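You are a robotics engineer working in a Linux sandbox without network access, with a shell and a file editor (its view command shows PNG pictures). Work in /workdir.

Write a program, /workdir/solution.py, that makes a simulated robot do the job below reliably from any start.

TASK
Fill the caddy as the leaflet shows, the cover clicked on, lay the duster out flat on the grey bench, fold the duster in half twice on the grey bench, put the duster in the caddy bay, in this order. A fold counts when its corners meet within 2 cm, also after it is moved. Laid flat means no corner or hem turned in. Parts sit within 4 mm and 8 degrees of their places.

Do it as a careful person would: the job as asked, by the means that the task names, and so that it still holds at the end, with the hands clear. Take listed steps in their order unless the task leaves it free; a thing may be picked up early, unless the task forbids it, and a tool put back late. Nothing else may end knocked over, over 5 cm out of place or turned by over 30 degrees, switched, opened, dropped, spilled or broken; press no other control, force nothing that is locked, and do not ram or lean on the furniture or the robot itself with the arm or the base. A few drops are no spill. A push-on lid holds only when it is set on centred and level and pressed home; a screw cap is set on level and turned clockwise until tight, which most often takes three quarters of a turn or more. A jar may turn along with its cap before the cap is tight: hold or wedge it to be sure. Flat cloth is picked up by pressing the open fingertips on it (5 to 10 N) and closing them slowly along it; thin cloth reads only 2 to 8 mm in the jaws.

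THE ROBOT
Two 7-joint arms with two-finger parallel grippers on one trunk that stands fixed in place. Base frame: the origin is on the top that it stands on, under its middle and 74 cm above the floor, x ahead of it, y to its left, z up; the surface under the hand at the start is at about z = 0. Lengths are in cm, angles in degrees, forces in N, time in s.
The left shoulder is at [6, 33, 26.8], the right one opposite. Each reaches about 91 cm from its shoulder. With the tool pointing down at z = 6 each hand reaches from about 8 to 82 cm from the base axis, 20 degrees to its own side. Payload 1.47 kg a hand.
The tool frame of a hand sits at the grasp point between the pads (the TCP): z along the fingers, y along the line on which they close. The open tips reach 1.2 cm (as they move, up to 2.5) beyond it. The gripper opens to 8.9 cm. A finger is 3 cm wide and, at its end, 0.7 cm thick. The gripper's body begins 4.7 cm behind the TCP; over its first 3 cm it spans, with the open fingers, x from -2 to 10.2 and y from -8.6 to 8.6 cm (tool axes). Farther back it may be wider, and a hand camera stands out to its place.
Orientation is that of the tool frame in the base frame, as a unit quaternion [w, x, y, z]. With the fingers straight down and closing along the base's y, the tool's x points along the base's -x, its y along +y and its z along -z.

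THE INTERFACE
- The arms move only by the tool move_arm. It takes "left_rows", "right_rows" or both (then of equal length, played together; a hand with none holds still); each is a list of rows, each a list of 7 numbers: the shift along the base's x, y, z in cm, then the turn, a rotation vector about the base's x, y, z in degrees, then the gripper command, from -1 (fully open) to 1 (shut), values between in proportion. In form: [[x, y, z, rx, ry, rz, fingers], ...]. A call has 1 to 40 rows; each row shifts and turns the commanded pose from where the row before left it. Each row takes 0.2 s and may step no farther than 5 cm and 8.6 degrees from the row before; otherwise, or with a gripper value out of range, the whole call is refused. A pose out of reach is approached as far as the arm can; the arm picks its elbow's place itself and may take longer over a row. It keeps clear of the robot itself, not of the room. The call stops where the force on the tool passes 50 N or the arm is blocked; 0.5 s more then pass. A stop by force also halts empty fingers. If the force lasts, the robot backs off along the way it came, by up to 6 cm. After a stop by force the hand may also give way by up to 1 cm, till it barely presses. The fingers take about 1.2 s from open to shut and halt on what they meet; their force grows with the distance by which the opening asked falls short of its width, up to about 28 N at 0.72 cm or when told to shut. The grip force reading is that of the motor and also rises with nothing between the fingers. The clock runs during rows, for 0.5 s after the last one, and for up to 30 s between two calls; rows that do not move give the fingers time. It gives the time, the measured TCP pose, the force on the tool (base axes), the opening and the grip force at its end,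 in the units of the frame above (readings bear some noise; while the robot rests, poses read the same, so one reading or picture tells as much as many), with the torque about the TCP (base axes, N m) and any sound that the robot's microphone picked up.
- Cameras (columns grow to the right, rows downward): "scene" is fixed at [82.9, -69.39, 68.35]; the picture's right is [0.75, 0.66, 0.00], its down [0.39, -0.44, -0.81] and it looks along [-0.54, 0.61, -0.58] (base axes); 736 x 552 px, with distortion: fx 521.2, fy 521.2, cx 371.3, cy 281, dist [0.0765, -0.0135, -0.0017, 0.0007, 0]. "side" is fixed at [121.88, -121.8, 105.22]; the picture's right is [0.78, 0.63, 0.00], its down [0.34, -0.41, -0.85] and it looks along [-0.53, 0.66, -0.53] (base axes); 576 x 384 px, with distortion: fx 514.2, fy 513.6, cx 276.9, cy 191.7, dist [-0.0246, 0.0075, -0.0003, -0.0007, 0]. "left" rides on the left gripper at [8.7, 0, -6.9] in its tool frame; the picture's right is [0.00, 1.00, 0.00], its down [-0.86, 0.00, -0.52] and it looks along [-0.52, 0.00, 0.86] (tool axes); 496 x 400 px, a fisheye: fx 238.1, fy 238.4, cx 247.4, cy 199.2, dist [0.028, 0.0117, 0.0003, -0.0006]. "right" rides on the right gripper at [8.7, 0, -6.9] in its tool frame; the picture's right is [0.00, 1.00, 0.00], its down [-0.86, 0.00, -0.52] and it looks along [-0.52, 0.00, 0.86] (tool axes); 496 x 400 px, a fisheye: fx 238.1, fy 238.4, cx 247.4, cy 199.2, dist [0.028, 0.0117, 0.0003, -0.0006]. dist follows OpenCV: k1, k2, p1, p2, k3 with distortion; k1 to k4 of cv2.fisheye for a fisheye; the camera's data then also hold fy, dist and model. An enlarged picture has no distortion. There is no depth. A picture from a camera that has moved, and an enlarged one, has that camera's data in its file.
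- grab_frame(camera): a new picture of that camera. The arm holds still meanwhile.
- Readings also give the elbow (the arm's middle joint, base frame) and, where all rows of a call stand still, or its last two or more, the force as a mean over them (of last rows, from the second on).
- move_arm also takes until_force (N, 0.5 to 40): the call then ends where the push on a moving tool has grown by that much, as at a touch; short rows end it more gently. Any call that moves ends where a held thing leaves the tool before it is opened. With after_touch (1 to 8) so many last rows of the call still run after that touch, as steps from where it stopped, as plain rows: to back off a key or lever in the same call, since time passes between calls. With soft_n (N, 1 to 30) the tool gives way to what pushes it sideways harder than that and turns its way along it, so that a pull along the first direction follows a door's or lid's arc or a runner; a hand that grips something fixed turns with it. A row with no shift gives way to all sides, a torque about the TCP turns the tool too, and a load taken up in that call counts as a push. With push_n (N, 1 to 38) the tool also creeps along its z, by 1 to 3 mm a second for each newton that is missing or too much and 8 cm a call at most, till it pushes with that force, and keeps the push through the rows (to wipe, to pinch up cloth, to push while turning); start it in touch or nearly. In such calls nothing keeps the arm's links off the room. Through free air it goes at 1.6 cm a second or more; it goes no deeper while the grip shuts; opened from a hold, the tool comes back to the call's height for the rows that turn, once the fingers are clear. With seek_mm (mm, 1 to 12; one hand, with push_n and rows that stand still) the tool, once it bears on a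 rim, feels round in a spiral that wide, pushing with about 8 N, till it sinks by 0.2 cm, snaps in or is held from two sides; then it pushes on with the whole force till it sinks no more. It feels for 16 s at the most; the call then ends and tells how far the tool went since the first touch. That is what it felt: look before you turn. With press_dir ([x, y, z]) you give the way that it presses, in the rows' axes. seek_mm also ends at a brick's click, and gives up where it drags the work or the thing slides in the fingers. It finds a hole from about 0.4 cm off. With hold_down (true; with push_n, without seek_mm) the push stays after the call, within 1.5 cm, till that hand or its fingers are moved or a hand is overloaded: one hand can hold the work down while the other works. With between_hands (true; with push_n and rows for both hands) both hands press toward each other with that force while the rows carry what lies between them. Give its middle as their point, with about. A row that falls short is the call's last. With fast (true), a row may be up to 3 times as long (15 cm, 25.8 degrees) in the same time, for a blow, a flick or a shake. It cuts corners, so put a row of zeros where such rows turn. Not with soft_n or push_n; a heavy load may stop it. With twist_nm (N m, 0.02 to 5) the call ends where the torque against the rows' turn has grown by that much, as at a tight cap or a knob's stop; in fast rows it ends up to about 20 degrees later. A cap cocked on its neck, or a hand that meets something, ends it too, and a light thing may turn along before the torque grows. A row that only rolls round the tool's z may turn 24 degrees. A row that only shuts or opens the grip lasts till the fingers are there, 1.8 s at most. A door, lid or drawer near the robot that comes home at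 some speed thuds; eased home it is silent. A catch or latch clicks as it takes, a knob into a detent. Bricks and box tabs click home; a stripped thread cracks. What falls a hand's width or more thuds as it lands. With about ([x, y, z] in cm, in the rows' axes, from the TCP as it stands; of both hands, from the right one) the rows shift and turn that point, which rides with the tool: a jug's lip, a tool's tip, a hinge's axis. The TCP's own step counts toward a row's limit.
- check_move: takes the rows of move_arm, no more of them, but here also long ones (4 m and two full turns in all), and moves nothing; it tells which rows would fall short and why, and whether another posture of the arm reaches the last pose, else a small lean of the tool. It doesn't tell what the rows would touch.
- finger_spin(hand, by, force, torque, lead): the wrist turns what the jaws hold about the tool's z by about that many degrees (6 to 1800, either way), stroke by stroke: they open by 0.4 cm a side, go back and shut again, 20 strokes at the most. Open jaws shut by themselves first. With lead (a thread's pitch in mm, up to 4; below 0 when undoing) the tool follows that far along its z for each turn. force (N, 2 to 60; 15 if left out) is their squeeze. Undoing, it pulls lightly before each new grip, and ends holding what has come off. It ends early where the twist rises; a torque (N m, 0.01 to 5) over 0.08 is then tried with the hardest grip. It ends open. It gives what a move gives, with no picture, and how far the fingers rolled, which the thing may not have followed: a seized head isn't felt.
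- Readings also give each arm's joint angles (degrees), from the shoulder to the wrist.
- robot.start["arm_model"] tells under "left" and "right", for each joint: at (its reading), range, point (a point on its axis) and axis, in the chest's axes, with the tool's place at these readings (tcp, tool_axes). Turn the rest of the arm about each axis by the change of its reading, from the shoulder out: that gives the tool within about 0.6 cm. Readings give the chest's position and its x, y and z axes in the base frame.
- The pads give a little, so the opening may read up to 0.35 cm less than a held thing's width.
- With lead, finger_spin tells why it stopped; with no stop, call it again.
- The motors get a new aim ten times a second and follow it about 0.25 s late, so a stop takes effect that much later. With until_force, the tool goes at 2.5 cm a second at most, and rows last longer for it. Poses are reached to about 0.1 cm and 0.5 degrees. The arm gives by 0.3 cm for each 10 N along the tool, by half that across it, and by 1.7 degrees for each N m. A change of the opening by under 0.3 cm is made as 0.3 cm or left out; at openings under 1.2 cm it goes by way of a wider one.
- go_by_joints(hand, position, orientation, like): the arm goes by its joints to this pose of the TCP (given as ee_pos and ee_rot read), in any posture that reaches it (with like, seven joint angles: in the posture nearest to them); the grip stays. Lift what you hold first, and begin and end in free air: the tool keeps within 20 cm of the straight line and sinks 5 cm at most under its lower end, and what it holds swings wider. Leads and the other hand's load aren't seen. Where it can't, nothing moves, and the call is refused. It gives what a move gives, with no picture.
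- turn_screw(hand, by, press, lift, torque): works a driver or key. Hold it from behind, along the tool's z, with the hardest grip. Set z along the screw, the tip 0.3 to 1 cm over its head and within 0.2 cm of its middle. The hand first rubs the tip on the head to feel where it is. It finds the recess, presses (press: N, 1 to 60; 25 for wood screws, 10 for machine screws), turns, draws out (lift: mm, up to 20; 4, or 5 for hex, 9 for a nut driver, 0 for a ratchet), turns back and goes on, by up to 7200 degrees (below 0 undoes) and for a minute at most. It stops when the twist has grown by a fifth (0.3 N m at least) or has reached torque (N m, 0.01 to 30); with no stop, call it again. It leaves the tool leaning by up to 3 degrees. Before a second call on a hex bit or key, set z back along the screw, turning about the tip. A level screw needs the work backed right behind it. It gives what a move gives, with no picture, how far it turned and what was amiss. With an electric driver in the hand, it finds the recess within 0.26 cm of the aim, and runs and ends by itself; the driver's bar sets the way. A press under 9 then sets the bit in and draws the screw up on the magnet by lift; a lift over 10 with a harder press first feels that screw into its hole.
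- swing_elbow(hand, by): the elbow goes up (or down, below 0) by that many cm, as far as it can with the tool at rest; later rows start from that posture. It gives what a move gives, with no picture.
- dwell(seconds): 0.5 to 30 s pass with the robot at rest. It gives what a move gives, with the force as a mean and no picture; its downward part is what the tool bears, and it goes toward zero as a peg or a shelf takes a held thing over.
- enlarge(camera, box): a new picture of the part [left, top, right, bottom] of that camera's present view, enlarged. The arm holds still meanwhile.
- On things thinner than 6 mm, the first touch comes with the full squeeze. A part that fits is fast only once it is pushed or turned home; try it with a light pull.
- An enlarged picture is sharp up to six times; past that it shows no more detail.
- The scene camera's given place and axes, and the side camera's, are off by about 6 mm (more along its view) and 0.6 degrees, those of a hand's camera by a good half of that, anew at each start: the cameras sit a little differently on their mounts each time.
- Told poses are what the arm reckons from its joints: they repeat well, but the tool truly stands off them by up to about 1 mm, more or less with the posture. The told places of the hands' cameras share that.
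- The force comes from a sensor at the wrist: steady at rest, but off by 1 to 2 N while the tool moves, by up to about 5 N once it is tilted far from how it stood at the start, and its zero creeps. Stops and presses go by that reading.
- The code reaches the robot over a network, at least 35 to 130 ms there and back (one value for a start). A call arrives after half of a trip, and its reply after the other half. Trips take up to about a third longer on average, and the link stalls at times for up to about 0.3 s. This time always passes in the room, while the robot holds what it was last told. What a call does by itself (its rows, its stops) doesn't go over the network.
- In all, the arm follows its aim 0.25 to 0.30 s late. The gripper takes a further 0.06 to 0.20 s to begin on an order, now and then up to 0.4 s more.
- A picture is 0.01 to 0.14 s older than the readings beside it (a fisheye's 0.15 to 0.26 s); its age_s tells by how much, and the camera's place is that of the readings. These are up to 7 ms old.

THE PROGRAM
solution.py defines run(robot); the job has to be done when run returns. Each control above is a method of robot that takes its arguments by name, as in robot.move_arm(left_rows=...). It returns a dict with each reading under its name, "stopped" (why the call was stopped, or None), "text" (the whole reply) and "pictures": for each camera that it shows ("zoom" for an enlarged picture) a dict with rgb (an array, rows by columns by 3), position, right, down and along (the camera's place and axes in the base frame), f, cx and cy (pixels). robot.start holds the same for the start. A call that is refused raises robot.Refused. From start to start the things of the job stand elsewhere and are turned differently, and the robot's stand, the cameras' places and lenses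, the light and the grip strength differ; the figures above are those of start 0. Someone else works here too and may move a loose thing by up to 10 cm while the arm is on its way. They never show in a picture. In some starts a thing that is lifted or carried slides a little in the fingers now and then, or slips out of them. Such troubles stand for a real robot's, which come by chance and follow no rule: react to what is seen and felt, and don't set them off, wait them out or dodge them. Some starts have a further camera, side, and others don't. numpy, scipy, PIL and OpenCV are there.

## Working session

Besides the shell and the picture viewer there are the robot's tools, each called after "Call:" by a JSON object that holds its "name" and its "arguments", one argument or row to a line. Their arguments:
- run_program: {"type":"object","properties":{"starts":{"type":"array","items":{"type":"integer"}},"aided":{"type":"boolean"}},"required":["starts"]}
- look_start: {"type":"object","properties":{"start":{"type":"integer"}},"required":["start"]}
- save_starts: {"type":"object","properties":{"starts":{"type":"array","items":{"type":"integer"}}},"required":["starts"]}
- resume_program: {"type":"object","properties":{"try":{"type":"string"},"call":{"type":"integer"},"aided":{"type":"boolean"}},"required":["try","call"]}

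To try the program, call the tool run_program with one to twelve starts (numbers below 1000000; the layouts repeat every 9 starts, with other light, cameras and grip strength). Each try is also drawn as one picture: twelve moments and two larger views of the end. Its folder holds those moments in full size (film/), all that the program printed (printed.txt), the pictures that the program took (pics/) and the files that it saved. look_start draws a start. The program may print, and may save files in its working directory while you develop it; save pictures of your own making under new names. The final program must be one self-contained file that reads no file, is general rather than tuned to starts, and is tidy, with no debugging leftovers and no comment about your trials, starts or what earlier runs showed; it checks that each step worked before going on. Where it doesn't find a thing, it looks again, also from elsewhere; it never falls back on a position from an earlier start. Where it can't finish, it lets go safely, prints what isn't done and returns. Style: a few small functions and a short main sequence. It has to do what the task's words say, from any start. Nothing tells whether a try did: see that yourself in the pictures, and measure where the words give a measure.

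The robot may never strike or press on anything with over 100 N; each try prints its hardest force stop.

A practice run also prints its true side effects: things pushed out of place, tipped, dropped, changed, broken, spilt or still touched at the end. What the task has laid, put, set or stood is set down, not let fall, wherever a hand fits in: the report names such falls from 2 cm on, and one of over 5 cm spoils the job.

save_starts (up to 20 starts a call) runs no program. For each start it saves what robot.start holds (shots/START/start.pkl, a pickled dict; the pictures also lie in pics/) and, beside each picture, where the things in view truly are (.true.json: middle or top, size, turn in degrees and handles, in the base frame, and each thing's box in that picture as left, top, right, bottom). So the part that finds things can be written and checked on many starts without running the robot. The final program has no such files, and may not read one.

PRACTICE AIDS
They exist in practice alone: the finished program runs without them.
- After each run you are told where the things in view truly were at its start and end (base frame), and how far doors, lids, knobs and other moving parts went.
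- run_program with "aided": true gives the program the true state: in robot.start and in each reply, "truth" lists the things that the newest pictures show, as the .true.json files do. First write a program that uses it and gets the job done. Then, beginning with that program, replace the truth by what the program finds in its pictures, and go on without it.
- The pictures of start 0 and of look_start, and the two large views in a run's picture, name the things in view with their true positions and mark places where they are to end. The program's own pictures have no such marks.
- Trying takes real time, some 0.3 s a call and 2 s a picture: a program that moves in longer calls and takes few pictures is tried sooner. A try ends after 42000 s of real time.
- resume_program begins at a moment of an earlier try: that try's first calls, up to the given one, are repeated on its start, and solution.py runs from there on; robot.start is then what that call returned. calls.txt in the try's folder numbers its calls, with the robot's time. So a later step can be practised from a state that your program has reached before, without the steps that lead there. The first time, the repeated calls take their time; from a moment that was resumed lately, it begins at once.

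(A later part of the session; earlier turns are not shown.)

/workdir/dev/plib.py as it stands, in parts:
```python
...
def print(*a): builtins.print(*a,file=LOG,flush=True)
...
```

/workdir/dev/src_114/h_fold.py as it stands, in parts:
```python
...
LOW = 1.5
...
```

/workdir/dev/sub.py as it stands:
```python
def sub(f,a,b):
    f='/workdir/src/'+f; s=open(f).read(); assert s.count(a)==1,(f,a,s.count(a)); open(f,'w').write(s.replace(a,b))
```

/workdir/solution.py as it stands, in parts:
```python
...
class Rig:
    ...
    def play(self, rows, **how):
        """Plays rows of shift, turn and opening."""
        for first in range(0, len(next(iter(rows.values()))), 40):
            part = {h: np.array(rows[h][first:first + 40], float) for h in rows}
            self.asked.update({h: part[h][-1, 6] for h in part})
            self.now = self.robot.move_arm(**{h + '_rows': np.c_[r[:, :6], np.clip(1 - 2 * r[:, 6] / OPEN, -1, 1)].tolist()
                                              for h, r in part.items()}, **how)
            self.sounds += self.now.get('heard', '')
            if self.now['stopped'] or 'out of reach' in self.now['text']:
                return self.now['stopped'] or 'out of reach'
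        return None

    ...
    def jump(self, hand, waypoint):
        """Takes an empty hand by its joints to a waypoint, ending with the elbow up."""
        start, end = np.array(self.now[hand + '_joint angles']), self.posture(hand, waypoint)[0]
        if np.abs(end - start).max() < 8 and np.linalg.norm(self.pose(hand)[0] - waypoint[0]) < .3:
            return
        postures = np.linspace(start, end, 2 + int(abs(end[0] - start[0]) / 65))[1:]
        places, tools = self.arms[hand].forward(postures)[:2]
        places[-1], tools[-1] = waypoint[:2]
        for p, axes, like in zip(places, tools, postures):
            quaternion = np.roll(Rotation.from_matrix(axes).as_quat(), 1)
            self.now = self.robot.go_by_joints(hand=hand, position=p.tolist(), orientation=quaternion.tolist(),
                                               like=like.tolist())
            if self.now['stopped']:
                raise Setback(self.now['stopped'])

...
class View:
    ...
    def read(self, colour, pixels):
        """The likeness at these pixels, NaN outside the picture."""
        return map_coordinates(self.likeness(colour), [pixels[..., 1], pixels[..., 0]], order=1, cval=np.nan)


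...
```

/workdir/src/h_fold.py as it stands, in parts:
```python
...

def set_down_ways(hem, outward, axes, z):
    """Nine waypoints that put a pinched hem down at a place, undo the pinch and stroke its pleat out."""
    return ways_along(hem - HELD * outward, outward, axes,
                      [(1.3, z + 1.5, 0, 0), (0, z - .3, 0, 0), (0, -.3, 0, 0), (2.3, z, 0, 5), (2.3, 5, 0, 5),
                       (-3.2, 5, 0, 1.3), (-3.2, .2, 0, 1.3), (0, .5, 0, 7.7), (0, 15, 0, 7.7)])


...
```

Call:
{"name": "run_program", "arguments": {
  "starts": [277,278,279,280,281,282,283,284,285,286,290,291]
}}

```text
start 277: the program crashed; ended at 377 s after 204 calls; force stops 0; side effects: none; picture: runs/116_start277/film.png
truly, at the start (base frame, cm): pump bottle middle [32.2, -34.4, 6.6], turned 109.0 degrees; slim black marker middle [28.4, -23.0, 6.9], turned 109.0 degrees; slim orange marker middle [30.2, -28.2, 6.9], turned 109.0 degrees; red eraser middle [38.8, -22.7, 2.5], turned 109.0 degrees; pump cover middle [42.0, -32.2, 2.6], turned 109.0 degrees; duster middle [27.4, 2.8, 2.0], its own corners [[36.1, 7.5, 0.3], [35.7, -2.5, 0.4], [17.6, -3.1, 0.3], [26.1, 14.9, 0.6]], 29% lying open; grey bench top [12.6, -2.0, 0.0], turned -90.0 degrees; caddy bay top [37.6, 39.0, 0.6], turned 90.0 degrees; small parts board middle [35.4, -28.1, 1.9], turned 109.0 degrees; cleaning caddy middle [37.6, 35.0, 2.0], turned 90.0 degrees
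truly, at the end (base frame, cm): pump bottle middle [30.7, 25.0, 6.3], turned 110.0 degrees; slim black marker middle [36.4, 22.7, 6.2], turned 98.0 degrees; slim orange marker middle [36.4, 27.0, 6.2], turned 101.0 degrees; red eraser middle [43.1, 25.0, 2.2], turned -1.0 degrees; pump cover middle [30.7, 25.0, 10.8], turned 118.0 degrees; duster middle [27.4, 2.8, 2.0], its own corners [[36.1, 7.5, 0.3], [35.7, -2.5, 0.4], [17.6, -3.1, 0.3], [26.1, 14.9, 0.6]], 29% lying open; grey bench top [12.6, -2.0, 0.0], turned -90.0 degrees; caddy bay top [37.6, 39.0, 0.6], turned 90.0 degrees; small parts board middle [35.4, -28.1, 1.9], turned 109.0 degrees
Traceback (most recent call last):
  File "solution.py", line 1478, in run
    while stages and persist(rig, *stages[0]):
                     ~~~~~~~^^^^^^^^^^^^^^^^^
  File "solution.py", line 1461, in persist
    if step(*arguments):
       ~~~~^^^^^^^^^^^^
  File "solution.py", line 1432, in tend_duster
    open_out(rig, eyes, outline, corners[0], folds > 0)
    ~~~~~~~~^^^^^^^^^^^^^^^^^^^^^^^^^^^^^^^^^^^^^^^^^^^
  File "solution.py", line 1392, in open_out
    options += [(cost + 3 * doubt, *rest) for cost, *rest in spreads(rig, squares, tips)]
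                                                             ~~~~~~~^^^^^^^^^^^^^^^^^^^^
  File "solution.py", line 1203, in spreads
    paths = {hand: list(spread_paths(*corner, place - SIDE / 2 * ahead, ahead,
                   ~~~~^^^^^^^^^^^^^^^^^^^^^^^^^^^^^^^^^^^^^^^^^^^^^^^^^^^^^^^
  File "solution.py", line 1186, in spread_paths
    narrow, wide = (trail_ways(hem + aside, ahead, axes, roll) + set_down_ways(hem + aside + SIDE * ahead, ahead, axes, LOW)
    ^^^^^^^^^^^^
  File "solution.py", line 1186, in <genexpr>
    narrow, wide = (trail_ways(hem + aside, ahead, axes, roll) + set_down_ways(hem + aside + SIDE * ahead, ahead, axes, LOW)
                                                                                                                        ^^^
NameError: name 'LOW' is not defined

start 278: the program crashed; ended at 427 s after 232 calls; force stops 0; side effects: none; picture: runs/116_start278/film.png
truly, at the start (base frame, cm): pump bottle middle [30.0, -21.3, 6.6], turned 84.0 degrees; slim black marker middle [31.3, -9.4, 6.9], turned 84.0 degrees; slim orange marker middle [30.7, -14.8, 6.9], turned 84.0 degrees; red eraser middle [40.9, -13.5, 2.5], turned 84.0 degrees; pump cover middle [39.8, -23.4, 2.6], turned 84.0 degrees; duster middle [27.4, 12.8, 2.0], its own corners [[36.1, 17.5, 0.3], [35.7, 7.5, 0.4], [17.7, 6.9, 0.3], [26.1, 24.9, 0.6]], 29% lying open; grey bench top [12.6, 8.0, 0.0], turned -90.0 degrees; caddy bay top [37.6, 49.0, 0.6], turned 90.0 degrees; cleaning caddy middle [37.6, 45.0, 2.0], turned 90.0 degrees; small parts board middle [35.5, -16.9, 1.9], turned 84.0 degrees
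truly, at the end (base frame, cm): pump bottle middle [30.6, 35.2, 6.3], turned 67.0 degrees; slim black marker middle [36.1, 32.9, 6.2], turned 14.0 degrees; slim orange marker middle [36.2, 37.2, 6.2], turned 95.0 degrees; red eraser middle [43.1, 35.2, 2.2], turned 0.0 degrees; pump cover middle [30.6, 35.2, 10.8], turned 96.0 degrees; duster middle [27.4, 12.8, 2.0], its own corners [[36.1, 17.5, 0.3], [35.7, 7.5, 0.4], [17.7, 6.9, 0.3], [26.1, 24.9, 0.6]], 29% lying open; grey bench top [12.6, 8.0, 0.0], turned -90.0 degrees; caddy bay top [37.5, 49.1, 0.6], turned 90.0 degrees; board eraser middle [68.0, 74.6, 25.9], turned 0.0 degrees
Setback (placing the eraser): it slipped out of the fingers
Traceback (most recent call last):
  File "solution.py", line 1478, in run
    while stages and persist(rig, *stages[0]):
                     ~~~~~~~^^^^^^^^^^^^^^^^^
  File "solution.py", line 1461, in persist
    if step(*arguments):
       ~~~~^^^^^^^^^^^^
  File "solution.py", line 1432, in tend_duster
    open_out(rig, eyes, outline, corners[0], folds > 0)
    ~~~~~~~~^^^^^^^^^^^^^^^^^^^^^^^^^^^^^^^^^^^^^^^^^^^
  File "solution.py", line 1392, in open_out
    options += [(cost + 3 * doubt, *rest) for cost, *rest in spreads(rig, squares, tips)]
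                                                             ~~~~~~~^^^^^^^^^^^^^^^^^^^^
  File "solution.py", line 1203, in spreads
    paths = {hand: list(spread_paths(*corner, place - SIDE / 2 * ahead, ahead,
                   ~~~~^^^^^^^^^^^^^^^^^^^^^^^^^^^^^^^^^^^^^^^^^^^^^^^^^^^^^^^
  File "solution.py", line 1186, in spread_paths
    narrow, wide = (trail_ways(hem + aside, ahead, axes, roll) + set_down_ways(hem + aside + SIDE * ahead, ahead, axes, LOW)
    ^^^^^^^^^^^^
  File "solution.py", line 1186, in <genexpr>
    narrow, wide = (trail_ways(hem + aside, ahead, axes, roll) + set_down_ways(hem + aside + SIDE * ahead, ahead, axes, LOW)
                                                                                                                        ^^^
NameError: name 'LOW' is not defined

start 279: the program crashed; ended at 391 s after 207 calls; force stops 0; side effects: none; picture: runs/116_start279/film.png
truly, at the start (base frame, cm): pump bottle middle [33.5, -36.5, 6.6], turned 111.0 degrees; slim black marker middle [29.2, -25.3, 6.9], turned 111.0 degrees; slim orange marker middle [31.2, -30.4, 6.9], turned 111.0 degrees; red eraser middle [39.7, -24.6, 2.5], turned 111.0 degrees; pump cover middle [43.2, -33.9, 2.6], turned 111.0 degrees; duster middle [27.4, 2.8, 2.0], its own corners [[36.1, 7.5, 0.3], [35.7, -2.5, 0.4], [17.6, -3.1, 0.3], [26.1, 14.9, 0.6]], 29% lying open; grey bench top [12.6, -2.0, 0.0], turned -90.0 degrees; caddy bay top [37.6, 39.0, 0.6], turned 90.0 degrees; small parts board middle [36.4, -30.1, 1.9], turned 111.0 degrees; cleaning caddy middle [37.6, 35.0, 2.0], turned 90.0 degrees
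truly, at the end (base frame, cm): pump bottle middle [30.8, 24.9, 6.3], turned 111.0 degrees; slim black marker middle [36.4, 22.6, 6.2], turned 103.0 degrees; slim orange marker middle [36.4, 26.9, 6.2], turned 116.0 degrees; red eraser middle [43.1, 24.9, 2.2], turned 179.0 degrees; pump cover middle [30.8, 24.9, 10.8], turned 100.0 degrees; duster middle [27.4, 2.8, 2.0], its own corners [[36.1, 7.5, 0.3], [35.7, -2.5, 0.4], [17.6, -3.1, 0.3], [26.1, 14.9, 0.6]], 29% lying open; grey bench top [12.6, -2.0, 0.0], turned -90.0 degrees; caddy bay top [37.6, 38.9, 0.6], turned 90.0 degrees
Traceback (most recent call last):
  File "solution.py", line 1478, in run
    while stages and persist(rig, *stages[0]):
                     ~~~~~~~^^^^^^^^^^^^^^^^^
  File "solution.py", line 1461, in persist
    if step(*arguments):
       ~~~~^^^^^^^^^^^^
  File "solution.py", line 1432, in tend_duster
    open_out(rig, eyes, outline, corners[0], folds > 0)
    ~~~~~~~~^^^^^^^^^^^^^^^^^^^^^^^^^^^^^^^^^^^^^^^^^^^
  File "solution.py", line 1392, in open_out
    options += [(cost + 3 * doubt, *rest) for cost, *rest in spreads(rig, squares, tips)]
                                                             ~~~~~~~^^^^^^^^^^^^^^^^^^^^
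  File "solution.py", line 1203, in spreads
    paths = {hand: list(spread_paths(*corner, place - SIDE / 2 * ahead, ahead,
                   ~~~~^^^^^^^^^^^^^^^^^^^^^^^^^^^^^^^^^^^^^^^^^^^^^^^^^^^^^^^
  File "solution.py", line 1186, in spread_paths
    narrow, wide = (trail_ways(hem + aside, ahead, axes, roll) + set_down_ways(hem + aside + SIDE * ahead, ahead, axes, LOW)
    ^^^^^^^^^^^^
  File "solution.py", line 1186, in <genexpr>
    narrow, wide = (trail_ways(hem + aside, ahead, axes, roll) + set_down_ways(hem + aside + SIDE * ahead, ahead, axes, LOW)
                                                                                                                        ^^^
NameError: name 'LOW' is not defined

start 280: the program crashed; ended at 409 s after 217 calls; force stops 0; side effects: none; picture: runs/116_start280/film.png
truly, at the start (base frame, cm): pump bottle middle [30.6, -30.1, 6.6], turned 98.0 degrees; slim black marker middle [28.9, -18.2, 6.9], turned 98.0 degrees; slim orange marker middle [29.7, -23.7, 6.9], turned 98.0 degrees; red eraser middle [39.3, -19.8, 2.5], turned 98.0 degrees; pump cover middle [40.6, -29.8, 2.6], turned 98.0 degrees; duster middle [27.4, 2.8, 2.0], its own corners [[36.1, 7.5, 0.3], [35.7, -2.5, 0.4], [17.6, -3.1, 0.3], [26.1, 14.9, 0.6]], 29% lying open; grey bench top [12.6, -2.0, 0.0], turned -90.0 degrees; caddy bay top [37.6, 39.0, 0.6], turned 90.0 degrees; small parts board middle [34.8, -24.5, 1.9], turned 98.0 degrees; cleaning caddy middle [37.6, 35.0, 2.0], turned 90.0 degrees
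truly, at the end (base frame, cm): pump bottle middle [31.0, 27.4, 6.3], turned 97.0 degrees; slim black marker middle [36.7, 25.2, 6.2], turned 107.0 degrees; slim orange marker middle [36.7, 29.5, 6.2], turned 97.0 degrees; red eraser middle [43.4, 27.6, 2.2], turned 0.0 degrees; pump cover middle [31.0, 27.4, 10.8], turned 101.0 degrees; duster middle [27.4, 2.8, 2.0], its own corners [[36.1, 7.5, 0.3], [35.7, -2.5, 0.4], [17.6, -3.1, 0.3], [26.1, 14.9, 0.6]], 29% lying open; grey bench top [12.6, -2.0, 0.0], turned -90.0 degrees; caddy bay top [37.8, 41.5, 0.6], turned 90.0 degrees; small parts board middle [34.8, -24.4, 1.9], turned 98.0 degrees
Traceback (most recent call last):
  File "solution.py", line 1478, in run
    while stages and persist(rig, *stages[0]):
                     ~~~~~~~^^^^^^^^^^^^^^^^^
  File "solution.py", line 1461, in persist
    if step(*arguments):
       ~~~~^^^^^^^^^^^^
  File "solution.py", line 1432, in tend_duster
    open_out(rig, eyes, outline, corners[0], folds > 0)
    ~~~~~~~~^^^^^^^^^^^^^^^^^^^^^^^^^^^^^^^^^^^^^^^^^^^
  File "solution.py", line 1392, in open_out
    options += [(cost + 3 * doubt, *rest) for cost, *rest in spreads(rig, squares, tips)]
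                                                             ~~~~~~~^^^^^^^^^^^^^^^^^^^^
  File "solution.py", line 1203, in spreads
    paths = {hand: list(spread_paths(*corner, place - SIDE / 2 * ahead, ahead,
                   ~~~~^^^^^^^^^^^^^^^^^^^^^^^^^^^^^^^^^^^^^^^^^^^^^^^^^^^^^^^
  File "solution.py", line 1186, in spread_paths
    narrow, wide = (trail_ways(hem + aside, ahead, axes, roll) + set_down_ways(hem + aside + SIDE * ahead, ahead, axes, LOW)
    ^^^^^^^^^^^^
  File "solution.py", line 1186, in <genexpr>
    narrow, wide = (trail_ways(hem + aside, ahead, axes, roll) + set_down_ways(hem + aside + SIDE * ahead, ahead, axes, LOW)
                                                                                                                        ^^^
NameError: name 'LOW' is not defined

start 281: the program crashed; ended at 390 s after 198 calls; force stops 0; side effects: none; picture: runs/116_start281/film.png
truly, at the start (base frame, cm): pump bottle middle [6.8, -17.0, 6.6], turned 52.0 degrees; slim black marker middle [14.2, -7.5, 6.9], turned 52.0 degrees; slim orange marker middle [10.8, -11.9, 6.9], turned 52.0 degrees; red eraser middle [20.2, -16.1, 2.5], turned 52.0 degrees; pump cover middle [14.0, -23.9, 2.6], turned 52.0 degrees; duster middle [28.4, 10.9, 2.0], its own corners [[37.9, 8.1, 0.3], [30.5, 1.3, 0.4], [17.4, 13.6, 0.3], [36.1, 20.4, 0.6]], 29% lying open; grey bench top [14.6, 18.0, 0.0], turned -135.0 degrees; caddy bay top [61.2, 29.3, 0.6], turned 45.0 degrees; cleaning caddy middle [58.4, 26.5, 2.0], turned 45.0 degrees; small parts board middle [13.8, -16.1, 1.9], turned 52.0 degrees
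truly, at the end (base frame, cm): pump bottle middle [48.4, 25.4, 6.3], turned 45.0 degrees; slim black marker middle [50.9, 19.9, 6.2], turned 53.0 degrees; slim orange marker middle [53.8, 23.1, 6.2], turned 44.0 degrees; red eraser middle [57.5, 16.9, 2.2], turned -44.0 degrees; pump cover middle [48.4, 25.4, 10.8], turned 48.0 degrees; duster middle [28.4, 10.9, 2.0], its own corners [[37.9, 8.1, 0.3], [30.5, 1.3, 0.4], [17.4, 13.6, 0.3], [36.1, 20.4, 0.6]], 29% lying open; grey bench top [14.6, 18.0, 0.0], turned -135.0 degrees; caddy bay top [63.0, 30.9, 0.6], turned 46.0 degrees
Traceback (most recent call last):
  File "solution.py", line 1478, in run
    while stages and persist(rig, *stages[0]):
                     ~~~~~~~^^^^^^^^^^^^^^^^^
  File "solution.py", line 1461, in persist
    if step(*arguments):
       ~~~~^^^^^^^^^^^^
  File "solution.py", line 1432, in tend_duster
    open_out(rig, eyes, outline, corners[0], folds > 0)
    ~~~~~~~~^^^^^^^^^^^^^^^^^^^^^^^^^^^^^^^^^^^^^^^^^^^
  File "solution.py", line 1392, in open_out
    options += [(cost + 3 * doubt, *rest) for cost, *rest in spreads(rig, squares, tips)]
                                                             ~~~~~~~^^^^^^^^^^^^^^^^^^^^
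  File "solution.py", line 1203, in spreads
    paths = {hand: list(spread_paths(*corner, place - SIDE / 2 * ahead, ahead,
                   ~~~~^^^^^^^^^^^^^^^^^^^^^^^^^^^^^^^^^^^^^^^^^^^^^^^^^^^^^^^
  File "solution.py", line 1186, in spread_paths
    narrow, wide = (trail_ways(hem + aside, ahead, axes, roll) + set_down_ways(hem + aside + SIDE * ahead, ahead, axes, LOW)
    ^^^^^^^^^^^^
  File "solution.py", line 1186, in <genexpr>
    narrow, wide = (trail_ways(hem + aside, ahead, axes, roll) + set_down_ways(hem + aside + SIDE * ahead, ahead, axes, LOW)
                                                                                                                        ^^^
NameError: name 'LOW' is not defined

start 282: the program crashed; ended at 427 s after 211 calls; force stops 0; side effects: none; picture: runs/116_start282/film.png
truly, at the start (base frame, cm): pump bottle middle [8.9, -11.6, 6.6], turned 19.0 degrees; slim black marker middle [20.2, -7.6, 6.9], turned 19.0 degrees; slim orange marker middle [15.0, -9.5, 6.9], turned 19.0 degrees; red eraser middle [20.7, -18.1, 2.5], turned 19.0 degrees; pump cover middle [11.2, -21.4, 2.6], turned 19.0 degrees; duster middle [28.5, 10.9, 2.0], its own corners [[37.9, 8.1, 0.3], [30.5, 1.3, 0.4], [17.4, 13.6, 0.3], [36.1, 20.4, 0.6]], 29% lying open; grey bench top [14.6, 18.0, 0.0], turned -135.0 degrees; caddy bay top [61.2, 29.3, 0.6], turned 45.0 degrees; cleaning caddy middle [58.4, 26.4, 2.0], turned 45.0 degrees; small parts board middle [15.2, -14.7, 1.9], turned 19.0 degrees
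truly, at the end (base frame, cm): pump bottle middle [48.5, 25.7, 6.3], turned 9.0 degrees; slim black marker middle [50.7, 20.1, 6.2], turned -47.0 degrees; slim orange marker middle [53.8, 23.1, 6.2], turned 16.0 degrees; red eraser middle [57.0, 16.8, 2.2], turned -46.0 degrees; pump cover middle [48.5, 25.7, 10.8], turned 21.0 degrees; duster middle [28.5, 10.9, 2.0], its own corners [[37.9, 8.1, 0.3], [30.5, 1.3, 0.4], [17.4, 13.6, 0.3], [36.1, 20.4, 0.6]], 29% lying open; grey bench top [14.6, 18.0, 0.0], turned -135.0 degrees; caddy bay top [63.3, 30.6, 0.6], turned 44.0 degrees
Traceback (most recent call last):
  File "solution.py", line 1478, in run
    while stages and persist(rig, *stages[0]):
                     ~~~~~~~^^^^^^^^^^^^^^^^^
  File "solution.py", line 1461, in persist
    if step(*arguments):
       ~~~~^^^^^^^^^^^^
  File "solution.py", line 1432, in tend_duster
    open_out(rig, eyes, outline, corners[0], folds > 0)
    ~~~~~~~~^^^^^^^^^^^^^^^^^^^^^^^^^^^^^^^^^^^^^^^^^^^
  File "solution.py", line 1392, in open_out
    options += [(cost + 3 * doubt, *rest) for cost, *rest in spreads(rig, squares, tips)]
                                                             ~~~~~~~^^^^^^^^^^^^^^^^^^^^
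  File "solution.py", line 1203, in spreads
    paths = {hand: list(spread_paths(*corner, place - SIDE / 2 * ahead, ahead,
                   ~~~~^^^^^^^^^^^^^^^^^^^^^^^^^^^^^^^^^^^^^^^^^^^^^^^^^^^^^^^
  File "solution.py", line 1186, in spread_paths
    narrow, wide = (trail_ways(hem + aside, ahead, axes, roll) + set_down_ways(hem + aside + SIDE * ahead, ahead, axes, LOW)
    ^^^^^^^^^^^^
  File "solution.py", line 1186, in <genexpr>
    narrow, wide = (trail_ways(hem + aside, ahead, axes, roll) + set_down_ways(hem + aside + SIDE * ahead, ahead, axes, LOW)
                                                                                                                        ^^^
NameError: name 'LOW' is not defined

start 283: the program crashed; ended at 401 s after 209 calls; force stops 0; side effects: none; picture: runs/116_start283/film.png
truly, at the start (base frame, cm): pump bottle middle [30.5, -35.4, 6.6], turned 86.0 degrees; slim black marker middle [31.3, -23.5, 6.9], turned 86.0 degrees; slim orange marker middle [30.9, -28.9, 6.9], turned 86.0 degrees; red eraser middle [41.1, -27.1, 2.5], turned 86.0 degrees; pump cover middle [40.4, -37.1, 2.6], turned 86.0 degrees; duster middle [27.4, 2.8, 2.0], its own corners [[36.1, 7.5, 0.3], [35.7, -2.5, 0.4], [17.6, -3.1, 0.3], [26.1, 14.9, 0.6]], 29% lying open; grey bench top [12.6, -2.0, 0.0], turned -90.0 degrees; caddy bay top [37.6, 39.0, 0.6], turned 90.0 degrees; small parts board middle [35.8, -30.8, 1.9], turned 86.0 degrees
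truly, at the end (base frame, cm): pump bottle middle [30.6, 25.1, 6.3], turned 86.0 degrees; slim black marker middle [36.2, 22.8, 6.2], turned 75.0 degrees; slim orange marker middle [36.2, 27.1, 6.2], turned 77.0 degrees; red eraser middle [43.0, 25.1, 2.2], turned -1.0 degrees; pump cover middle [30.6, 25.1, 10.8], turned 71.0 degrees; duster middle [27.4, 2.8, 2.0], its own corners [[36.1, 7.5, 0.3], [35.7, -2.5, 0.4], [17.6, -3.1, 0.3], [26.1, 14.9, 0.6]], 29% lying open; grey bench top [12.6, -2.0, 0.0], turned -90.0 degrees; caddy bay top [37.5, 39.1, 0.6], turned 89.0 degrees
Traceback (most recent call last):
  File "solution.py", line 1478, in run
    while stages and persist(rig, *stages[0]):
                     ~~~~~~~^^^^^^^^^^^^^^^^^
  File "solution.py", line 1461, in persist
    if step(*arguments):
       ~~~~^^^^^^^^^^^^
  File "solution.py", line 1432, in tend_duster
    open_out(rig, eyes, outline, corners[0], folds > 0)
    ~~~~~~~~^^^^^^^^^^^^^^^^^^^^^^^^^^^^^^^^^^^^^^^^^^^
  File "solution.py", line 1392, in open_out
    options += [(cost + 3 * doubt, *rest) for cost, *rest in spreads(rig, squares, tips)]
                                                             ~~~~~~~^^^^^^^^^^^^^^^^^^^^
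  File "solution.py", line 1203, in spreads
    paths = {hand: list(spread_paths(*corner, place - SIDE / 2 * ahead, ahead,
                   ~~~~^^^^^^^^^^^^^^^^^^^^^^^^^^^^^^^^^^^^^^^^^^^^^^^^^^^^^^^
  File "solution.py", line 1186, in spread_paths
    narrow, wide = (trail_ways(hem + aside, ahead, axes, roll) + set_down_ways(hem + aside + SIDE * ahead, ahead, axes, LOW)
    ^^^^^^^^^^^^
  File "solution.py", line 1186, in <genexpr>
    narrow, wide = (trail_ways(hem + aside, ahead, axes, roll) + set_down_ways(hem + aside + SIDE * ahead, ahead, axes, LOW)
                                                                                                                        ^^^
NameError: name 'LOW' is not defined

start 284: the program ran to its end; ended at 873 s after 438 calls; force stops 0; side effects: none; picture: runs/116_start284/film.png
truly, at the start (base frame, cm): pump bottle middle [32.1, -33.4, 6.6], turned 84.0 degrees; slim black marker middle [33.4, -21.5, 6.9], turned 84.0 degrees; slim orange marker middle [32.8, -26.9, 6.9], turned 84.0 degrees; red eraser middle [43.0, -25.5, 2.5], turned 84.0 degrees; pump cover middle [41.9, -35.4, 2.6], turned 84.0 degrees; duster middle [27.4, 2.8, 2.0], its own corners [[36.1, 7.5, 0.3], [35.7, -2.5, 0.4], [17.6, -3.1, 0.3], [26.1, 14.9, 0.6]], 29% lying open; grey bench top [12.6, -2.0, 0.0], turned -90.0 degrees; caddy bay top [37.6, 39.0, 0.6], turned 90.0 degrees; small parts board middle [37.6, -29.0, 1.9], turned 84.0 degrees; cleaning caddy middle [37.6, 35.0, 2.0], turned 90.0 degrees
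truly, at the end (base frame, cm): pump bottle middle [30.5, 25.5, 6.3], turned 125.0 degrees; slim black marker middle [33.4, -21.5, 6.9], turned 84.0 degrees; slim orange marker middle [32.8, -26.9, 6.9], turned 84.0 degrees; red eraser middle [43.0, -25.5, 2.5], turned 84.0 degrees; pump cover middle [37.1, -15.2, 1.7], turned -116.0 degrees; duster middle [27.4, 2.8, 2.0], its own corners [[36.1, 7.5, 0.3], [35.7, -2.5, 0.4], [17.6, -3.1, 0.3], [26.1, 14.9, 0.6]], 29% lying open; grey bench top [12.6, -2.0, 0.0], turned -90.0 degrees; caddy bay top [37.6, 39.4, 0.6], turned 89.0 degrees; cleaning caddy middle [37.5, 35.4, 2.0], turned 89.0 degrees; board eraser middle [68.0, 64.6, 25.9], turned 0.0 degrees
Setback (placing the bottle): it slipped out of the fingers
Setback (placing the cover): it slipped out of the fingers
Setback (placing the cover): the cover is not in the fingers
Setback (placing the cover): the cover is not in the fingers
Setback (placing the cover): the cover is not in the fingers
Setback (placing the cover): no safe way to take the cover
Setback (placing the cover): the cover is not in the fingers
Setback (placing the cover): the cover is not in the fingers
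Setback (placing the cover): the cover is not in the fingers
Setback (placing the cover): the cover is not in the fingers
Setback (placing the cover): no safe way to take the cover
Setback (placing the cover): no safe way to take the cover
Setback (placing the cover): the cover is not in the fingers
Not done: placing the cover; placing the black marker; placing the orange marker; placing the eraser; making room; folding and stowing the duster

start 285: the program crashed; ended at 382 s after 204 calls; force stops 0; side effects: none; picture: runs/116_start285/film.png
truly, at the start (base frame, cm): pump bottle middle [31.4, -32.9, 6.6], turned 83.0 degrees; slim black marker middle [32.9, -21.0, 6.9], turned 83.0 degrees; slim orange marker middle [32.2, -26.5, 6.9], turned 83.0 degrees; red eraser middle [42.5, -25.3, 2.5], turned 83.0 degrees; pump cover middle [41.2, -35.2, 2.6], turned 83.0 degrees; duster middle [27.4, 2.8, 2.0], its own corners [[36.1, 7.5, 0.3], [35.7, -2.5, 0.4], [17.6, -3.1, 0.3], [26.1, 14.9, 0.6]], 29% lying open; grey bench top [12.6, -2.0, 0.0], turned -90.0 degrees; caddy bay top [37.6, 39.0, 0.6], turned 90.0 degrees; cleaning caddy middle [37.6, 35.0, 2.0], turned 90.0 degrees; small parts board middle [37.0, -28.6, 1.9], turned 83.0 degrees
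truly, at the end (base frame, cm): pump bottle middle [30.8, 24.9, 6.3], turned 111.0 degrees; slim black marker middle [36.4, 22.7, 6.2], turned 97.0 degrees; slim orange marker middle [36.4, 27.0, 6.2], turned 73.0 degrees; red eraser middle [43.2, 25.0, 2.2], turned 0.0 degrees; pump cover middle [30.8, 24.9, 10.8], turned 71.0 degrees; duster middle [27.4, 2.8, 2.0], its own corners [[36.1, 7.5, 0.3], [35.7, -2.5, 0.4], [17.6, -3.1, 0.3], [26.1, 14.9, 0.6]], 29% lying open; grey bench top [12.6, -2.0, 0.0], turned -90.0 degrees; caddy bay top [37.6, 39.0, 0.6], turned 90.0 degrees
Setback (placing the bottle): it slipped out of the fingers
Traceback (most recent call last):
  File "solution.py", line 1478, in run
    while stages and persist(rig, *stages[0]):
                     ~~~~~~~^^^^^^^^^^^^^^^^^
  File "solution.py", line 1461, in persist
    if step(*arguments):
       ~~~~^^^^^^^^^^^^
  File "solution.py", line 1432, in tend_duster
    open_out(rig, eyes, outline, corners[0], folds > 0)
    ~~~~~~~~^^^^^^^^^^^^^^^^^^^^^^^^^^^^^^^^^^^^^^^^^^^
  File "solution.py", line 1392, in open_out
    options += [(cost + 3 * doubt, *rest) for cost, *rest in spreads(rig, squares, tips)]
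                                                             ~~~~~~~^^^^^^^^^^^^^^^^^^^^
  File "solution.py", line 1203, in spreads
    paths = {hand: list(spread_paths(*corner, place - SIDE / 2 * ahead, ahead,
                   ~~~~^^^^^^^^^^^^^^^^^^^^^^^^^^^^^^^^^^^^^^^^^^^^^^^^^^^^^^^
  File "solution.py", line 1186, in spread_paths
    narrow, wide = (trail_ways(hem + aside, ahead, axes, roll) + set_down_ways(hem + aside + SIDE * ahead, ahead, axes, LOW)
    ^^^^^^^^^^^^
  File "solution.py", line 1186, in <genexpr>
    narrow, wide = (trail_ways(hem + aside, ahead, axes, roll) + set_down_ways(hem + aside + SIDE * ahead, ahead, axes, LOW)
                                                                                                                        ^^^
NameError: name 'LOW' is not defined

start 286: the program crashed; ended at 388 s after 207 calls; force stops 0; side effects: none; picture: runs/116_start286/film.png
truly, at the start (base frame, cm): pump bottle middle [32.2, -34.4, 6.6], turned 109.0 degrees; slim black marker middle [28.4, -23.0, 6.9], turned 109.0 degrees; slim orange marker middle [30.2, -28.2, 6.9], turned 109.0 degrees; red eraser middle [38.8, -22.7, 2.5], turned 109.0 degrees; pump cover middle [42.0, -32.2, 2.6], turned 109.0 degrees; duster middle [27.4, 2.8, 2.0], its own corners [[36.1, 7.5, 0.3], [35.7, -2.5, 0.4], [17.6, -3.1, 0.3], [26.1, 14.9, 0.6]], 29% lying open; grey bench top [12.6, -2.0, 0.0], turned -90.0 degrees; caddy bay top [37.6, 39.0, 0.6], turned 90.0 degrees; small parts board middle [35.4, -28.1, 1.9], turned 109.0 degrees; cleaning caddy middle [37.6, 35.0, 2.0], turned 90.0 degrees
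truly, at the end (base frame, cm): pump bottle middle [30.7, 25.1, 6.3], turned 94.0 degrees; slim black marker middle [36.3, 22.8, 6.2], turned 111.0 degrees; slim orange marker middle [36.3, 27.2, 6.2], turned 109.0 degrees; red eraser middle [43.1, 25.2, 2.2], turned -1.0 degrees; pump cover middle [30.7, 25.1, 10.8], turned 119.0 degrees; duster middle [27.4, 2.8, 2.0], its own corners [[36.1, 7.5, 0.3], [35.7, -2.5, 0.4], [17.6, -3.1, 0.3], [26.1, 14.9, 0.6]], 29% lying open; grey bench top [12.6, -2.0, 0.0], turned -90.0 degrees; caddy bay top [37.5, 39.1, 0.6], turned 90.0 degrees; small parts board middle [35.4, -28.1, 1.9], turned 109.0 degrees
Traceback (most recent call last):
  File "solution.py", line 1478, in run
    while stages and persist(rig, *stages[0]):
                     ~~~~~~~^^^^^^^^^^^^^^^^^
  File "solution.py", line 1461, in persist
    if step(*arguments):
       ~~~~^^^^^^^^^^^^
  File "solution.py", line 1432, in tend_duster
    open_out(rig, eyes, outline, corners[0], folds > 0)
    ~~~~~~~~^^^^^^^^^^^^^^^^^^^^^^^^^^^^^^^^^^^^^^^^^^^
  File "solution.py", line 1392, in open_out
    options += [(cost + 3 * doubt, *rest) for cost, *rest in spreads(rig, squares, tips)]
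                                                             ~~~~~~~^^^^^^^^^^^^^^^^^^^^
  File "solution.py", line 1203, in spreads
    paths = {hand: list(spread_paths(*corner, place - SIDE / 2 * ahead, ahead,
                   ~~~~^^^^^^^^^^^^^^^^^^^^^^^^^^^^^^^^^^^^^^^^^^^^^^^^^^^^^^^
  File "solution.py", line 1186, in spread_paths
    narrow, wide = (trail_ways(hem + aside, ahead, axes, roll) + set_down_ways(hem + aside + SIDE * ahead, ahead, axes, LOW)
    ^^^^^^^^^^^^
  File "solution.py", line 1186, in <genexpr>
    narrow, wide = (trail_ways(hem + aside, ahead, axes, roll) + set_down_ways(hem + aside + SIDE * ahead, ahead, axes, LOW)
                                                                                                                        ^^^
NameError: name 'LOW' is not defined

start 290: the program crashed; ended at 492 s after 225 calls; force stops 0; side effects: none; picture: runs/116_start290/film.png
truly, at the start (base frame, cm): pump bottle middle [6.8, -17.0, 6.6], turned 52.0 degrees; slim black marker middle [14.2, -7.5, 6.9], turned 52.0 degrees; slim orange marker middle [10.8, -11.9, 6.9], turned 52.0 degrees; red eraser middle [20.2, -16.1, 2.5], turned 52.0 degrees; pump cover middle [14.0, -23.9, 2.6], turned 52.0 degrees; duster middle [28.5, 10.9, 2.0], its own corners [[37.9, 8.1, 0.3], [30.5, 1.3, 0.4], [17.4, 13.6, 0.3], [36.1, 20.4, 0.6]], 29% lying open; grey bench top [14.6, 18.0, 0.0], turned -135.0 degrees; caddy bay top [61.2, 29.3, 0.6], turned 45.0 degrees; cleaning caddy middle [58.4, 26.4, 2.0], turned 45.0 degrees; small parts board middle [13.8, -16.1, 1.9], turned 52.0 degrees
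truly, at the end (base frame, cm): pump bottle middle [48.7, 25.4, 6.3], turned 29.0 degrees; slim black marker middle [51.1, 19.7, 6.2], turned 89.0 degrees; slim orange marker middle [54.1, 22.8, 6.2], turned 50.0 degrees; red eraser middle [57.5, 16.5, 2.2], turned -45.0 degrees; pump cover middle [48.7, 25.4, 10.8], turned 60.0 degrees; duster middle [28.5, 10.9, 2.0], its own corners [[37.9, 8.1, 0.3], [30.5, 1.3, 0.4], [17.4, 13.6, 0.3], [36.1, 20.4, 0.6]], 29% lying open; grey bench top [14.6, 18.0, 0.0], turned -135.0 degrees; caddy bay top [63.4, 30.5, 0.6], turned 45.0 degrees; small parts board middle [13.8, -16.1, 1.9], turned 52.0 degrees
Setback (placing the bottle): it slipped out of the fingers
Traceback (most recent call last):
  File "solution.py", line 1478, in run
    while stages and persist(rig, *stages[0]):
                     ~~~~~~~^^^^^^^^^^^^^^^^^
  File "solution.py", line 1461, in persist
    if step(*arguments):
       ~~~~^^^^^^^^^^^^
  File "solution.py", line 1432, in tend_duster
    open_out(rig, eyes, outline, corners[0], folds > 0)
    ~~~~~~~~^^^^^^^^^^^^^^^^^^^^^^^^^^^^^^^^^^^^^^^^^^^
  File "solution.py", line 1392, in open_out
    options += [(cost + 3 * doubt, *rest) for cost, *rest in spreads(rig, squares, tips)]
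                                                             ~~~~~~~^^^^^^^^^^^^^^^^^^^^
  File "solution.py", line 1203, in spreads
    paths = {hand: list(spread_paths(*corner, place - SIDE / 2 * ahead, ahead,
                   ~~~~^^^^^^^^^^^^^^^^^^^^^^^^^^^^^^^^^^^^^^^^^^^^^^^^^^^^^^^
  File "solution.py", line 1186, in spread_paths
    narrow, wide = (trail_ways(hem + aside, ahead, axes, roll) + set_down_ways(hem + aside + SIDE * ahead, ahead, axes, LOW)
    ^^^^^^^^^^^^
  File "solution.py", line 1186, in <genexpr>
    narrow, wide = (trail_ways(hem + aside, ahead, axes, roll) + set_down_ways(hem + aside + SIDE * ahead, ahead, axes, LOW)
                                                                                                                        ^^^
NameError: name 'LOW' is not defined

start 291: the program crashed; ended at 479 s after 232 calls; force stops 0; side effects: none; picture: runs/116_start291/film.png
truly, at the start (base frame, cm): pump bottle middle [8.9, -11.6, 6.6], turned 19.0 degrees; slim black marker middle [20.2, -7.6, 6.9], turned 19.0 degrees; slim orange marker middle [15.0, -9.4, 6.9], turned 19.0 degrees; red eraser middle [20.7, -18.1, 2.5], turned 19.0 degrees; pump cover middle [11.2, -21.4, 2.6], turned 19.0 degrees; duster middle [28.4, 10.9, 2.0], its own corners [[37.9, 8.1, 0.3], [30.5, 1.3, 0.4], [17.4, 13.6, 0.3], [36.1, 20.4, 0.6]], 29% lying open; grey bench top [14.6, 18.0, 0.0], turned -135.0 degrees; caddy bay top [61.2, 29.3, 0.6], turned 45.0 degrees; small parts board middle [15.2, -14.7, 1.9], turned 19.0 degrees; cleaning caddy middle [58.4, 26.5, 2.0], turned 45.0 degrees
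truly, at the end (base frame, cm): pump bottle middle [48.2, 25.7, 6.3], turned 25.0 degrees; slim black marker middle [50.6, 20.2, 6.2], turned -46.0 degrees; slim orange marker middle [53.7, 23.2, 6.2], turned 24.0 degrees; red eraser middle [57.1, 17.0, 2.2], turned -45.0 degrees; pump cover middle [48.2, 25.7, 10.8], turned 16.0 degrees; duster middle [28.4, 10.9, 2.0], its own corners [[37.9, 8.1, 0.3], [30.5, 1.3, 0.4], [17.4, 13.6, 0.3], [36.1, 20.4, 0.6]], 29% lying open; grey bench top [14.6, 18.0, 0.0], turned -135.0 degrees; caddy bay top [62.9, 31.0, 0.6], turned 45.0 degrees; small parts board middle [15.2, -14.7, 1.9], turned 19.0 degrees
Setback (placing the eraser): the eraser has moved
Traceback (most recent call last):
  File "solution.py", line 1478, in run
    while stages and persist(rig, *stages[0]):
                     ~~~~~~~^^^^^^^^^^^^^^^^^
  File "solution.py", line 1461, in persist
    if step(*arguments):
       ~~~~^^^^^^^^^^^^
  File "solution.py", line 1432, in tend_duster
    open_out(rig, eyes, outline, corners[0], folds > 0)
    ~~~~~~~~^^^^^^^^^^^^^^^^^^^^^^^^^^^^^^^^^^^^^^^^^^^
  File "solution.py", line 1392, in open_out
    options += [(cost + 3 * doubt, *rest) for cost, *rest in spreads(rig, squares, tips)]
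                                                             ~~~~~~~^^^^^^^^^^^^^^^^^^^^
  File "solution.py", line 1203, in spreads
    paths = {hand: list(spread_paths(*corner, place - SIDE / 2 * ahead, ahead,
                   ~~~~^^^^^^^^^^^^^^^^^^^^^^^^^^^^^^^^^^^^^^^^^^^^^^^^^^^^^^^
  File "solution.py", line 1186, in spread_paths
    narrow, wide = (trail_ways(hem + aside, ahead, axes, roll) + set_down_ways(hem + aside + SIDE * ahead, ahead, axes, LOW)
    ^^^^^^^^^^^^
  File "solution.py", line 1186, in <genexpr>
    narrow, wide = (trail_ways(hem + aside, ahead, axes, roll) + set_down_ways(hem + aside + SIDE * ahead, ahead, axes, LOW)
                                                                                                                        ^^^
NameError: name 'LOW' is not defined
```

```bash
cd /workdir && python3 - <<'E'
exec(open('dev/sub.py').read())
sub('h_fold.py','''def set_down_ways(hem, outward, axes, z):''','''def set_down_ways(hem, outward, axes):''')
sub('h_fold.py',"[(1.3, z + 1.5, 0, 0), (0, z - .3, 0, 0), (0, -.3, 0, 0), (2.3, z, 0, 5),","[(1.3, 3, 0, 0), (0, 1.2, 0, 0), (0, -.3, 0, 0), (2.3, 1.5, 0, 5),")
sub('h_fold.py',"ahead, axes, LOW)","ahead, axes)")
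E
cat > dev/undef.py <<'E'
import sys,dis,builtins,types
src=open('/workdir/solution.py').read().split('# ---- dev spy')[0]; code=compile(src,'s','exec'); G={}; exec(code,G)
def walk(c):
    for i in dis.get_instructions(c):
        if i.opname=='LOAD_GLOBAL' and i.argval not in G and not hasattr(builtins,i.argval): print('UNDEFINED',i.argval,'in',c.co_name)
    for k in c.co_consts:
        if isinstance(k,types.CodeType): walk(k)
walk(code)
E
cat build.sh; echo 'python3 /workdir/dev/undef.py' >> build.sh; cp dev/solution_116.py solution.py; python3 dev/undef.py; ./build.sh; awk 'NR>95 && NR<175' runs/116_start284/calls.txt | tr '\n' ';' | sed 's/go_by_joints/J/g; s/move_arm/M/g; s/ s / /g'; ls runs/116_start284/pics/*.png | xargs -n1 basename | tr '\n' ' ' | sed 's/_zoom.png//g'
```

```text
#!/bin/sh
cat src/*.py "$@" > solution.py
UNDEFINED LOW in <genexpr>
96 181.2 enlarge;97 182.4 J;98 184.3 J;99 184.4 enlarge;100 186.2 J;101 188.7 J;102 190.3 J;103 195.0 J;104 195.1 enlarge;105 201.8 J;106 206.1 J;107 206.1 enlarge;108 208.8 J;109 208.8 enlarge;110 213.3 J;111 215.5 J;112 218.7 J;113 222.0 J;114 222.1 enlarge;115 225.4 J;116 228.7 J;117 231.2 J;118 233.0 J;119 233.1 enlarge;120 238.0 J;121 239.7 J;122 243.4 J;123 243.5 enlarge;124 248.2 J;125 248.2 enlarge;126 252.1 J;127 253.5 M;128 253.6 enlarge;129 254.6 M;130 254.7 enlarge;131 258.5 M;132 260.1 M;133 261.0 M;134 262.2 M;135 263.4 M;136 266.5 J;137 268.1 M;138 268.2 enlarge;139 270.5 J;140 272.1 J;141 274.8 J;142 276.4 J;143 276.5 enlarge;144 279.1 J;145 280.9 J;146 283.4 J;147 287.0 J;148 287.0 enlarge;149 290.5 J;150 293.6 J;151 295.8 J;152 298.2 J;153 298.3 enlarge;154 301.6 J;155 301.7 enlarge;156 307.3 J;157 307.4 enlarge;158 312.3 J;159 314.8 J;160 316.4 J;161 318.6 J;162 320.2 M;163 320.2 enlarge;164 321.3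 M;165 321.3 enlarge;166 324.4 M;167 325.8 M;168 326.7 M;169 328.1 M;170 329.5 M;171 332.5 J;172 333.9 M;173 334.0 enlarge;174 337.8 J;000_left.png 000_right.png 000_scene.png 000_side.png 001_left.png 002_right.png 008_left.png 011_left.png 017_right.png 021_right.png 026 029 031 038 042 045 050 057 058 065 071 073 081 088 094 100 102 113 120 124 130 134 136 142 148 152 155 158 160 169 175 181 186 188 191 197 199 208 210 216 221 224 229 235 239 243 247 250 253 258 260 271 276 279 282 288 290 295 301 306 309 314 316 326 329 335 341 349 351 360 366 368 370 377 380 388 393 395 397 399 402 408 410 420 423 429 432 437 442 445 449 454 457 463 465 470 477 484 486 
```

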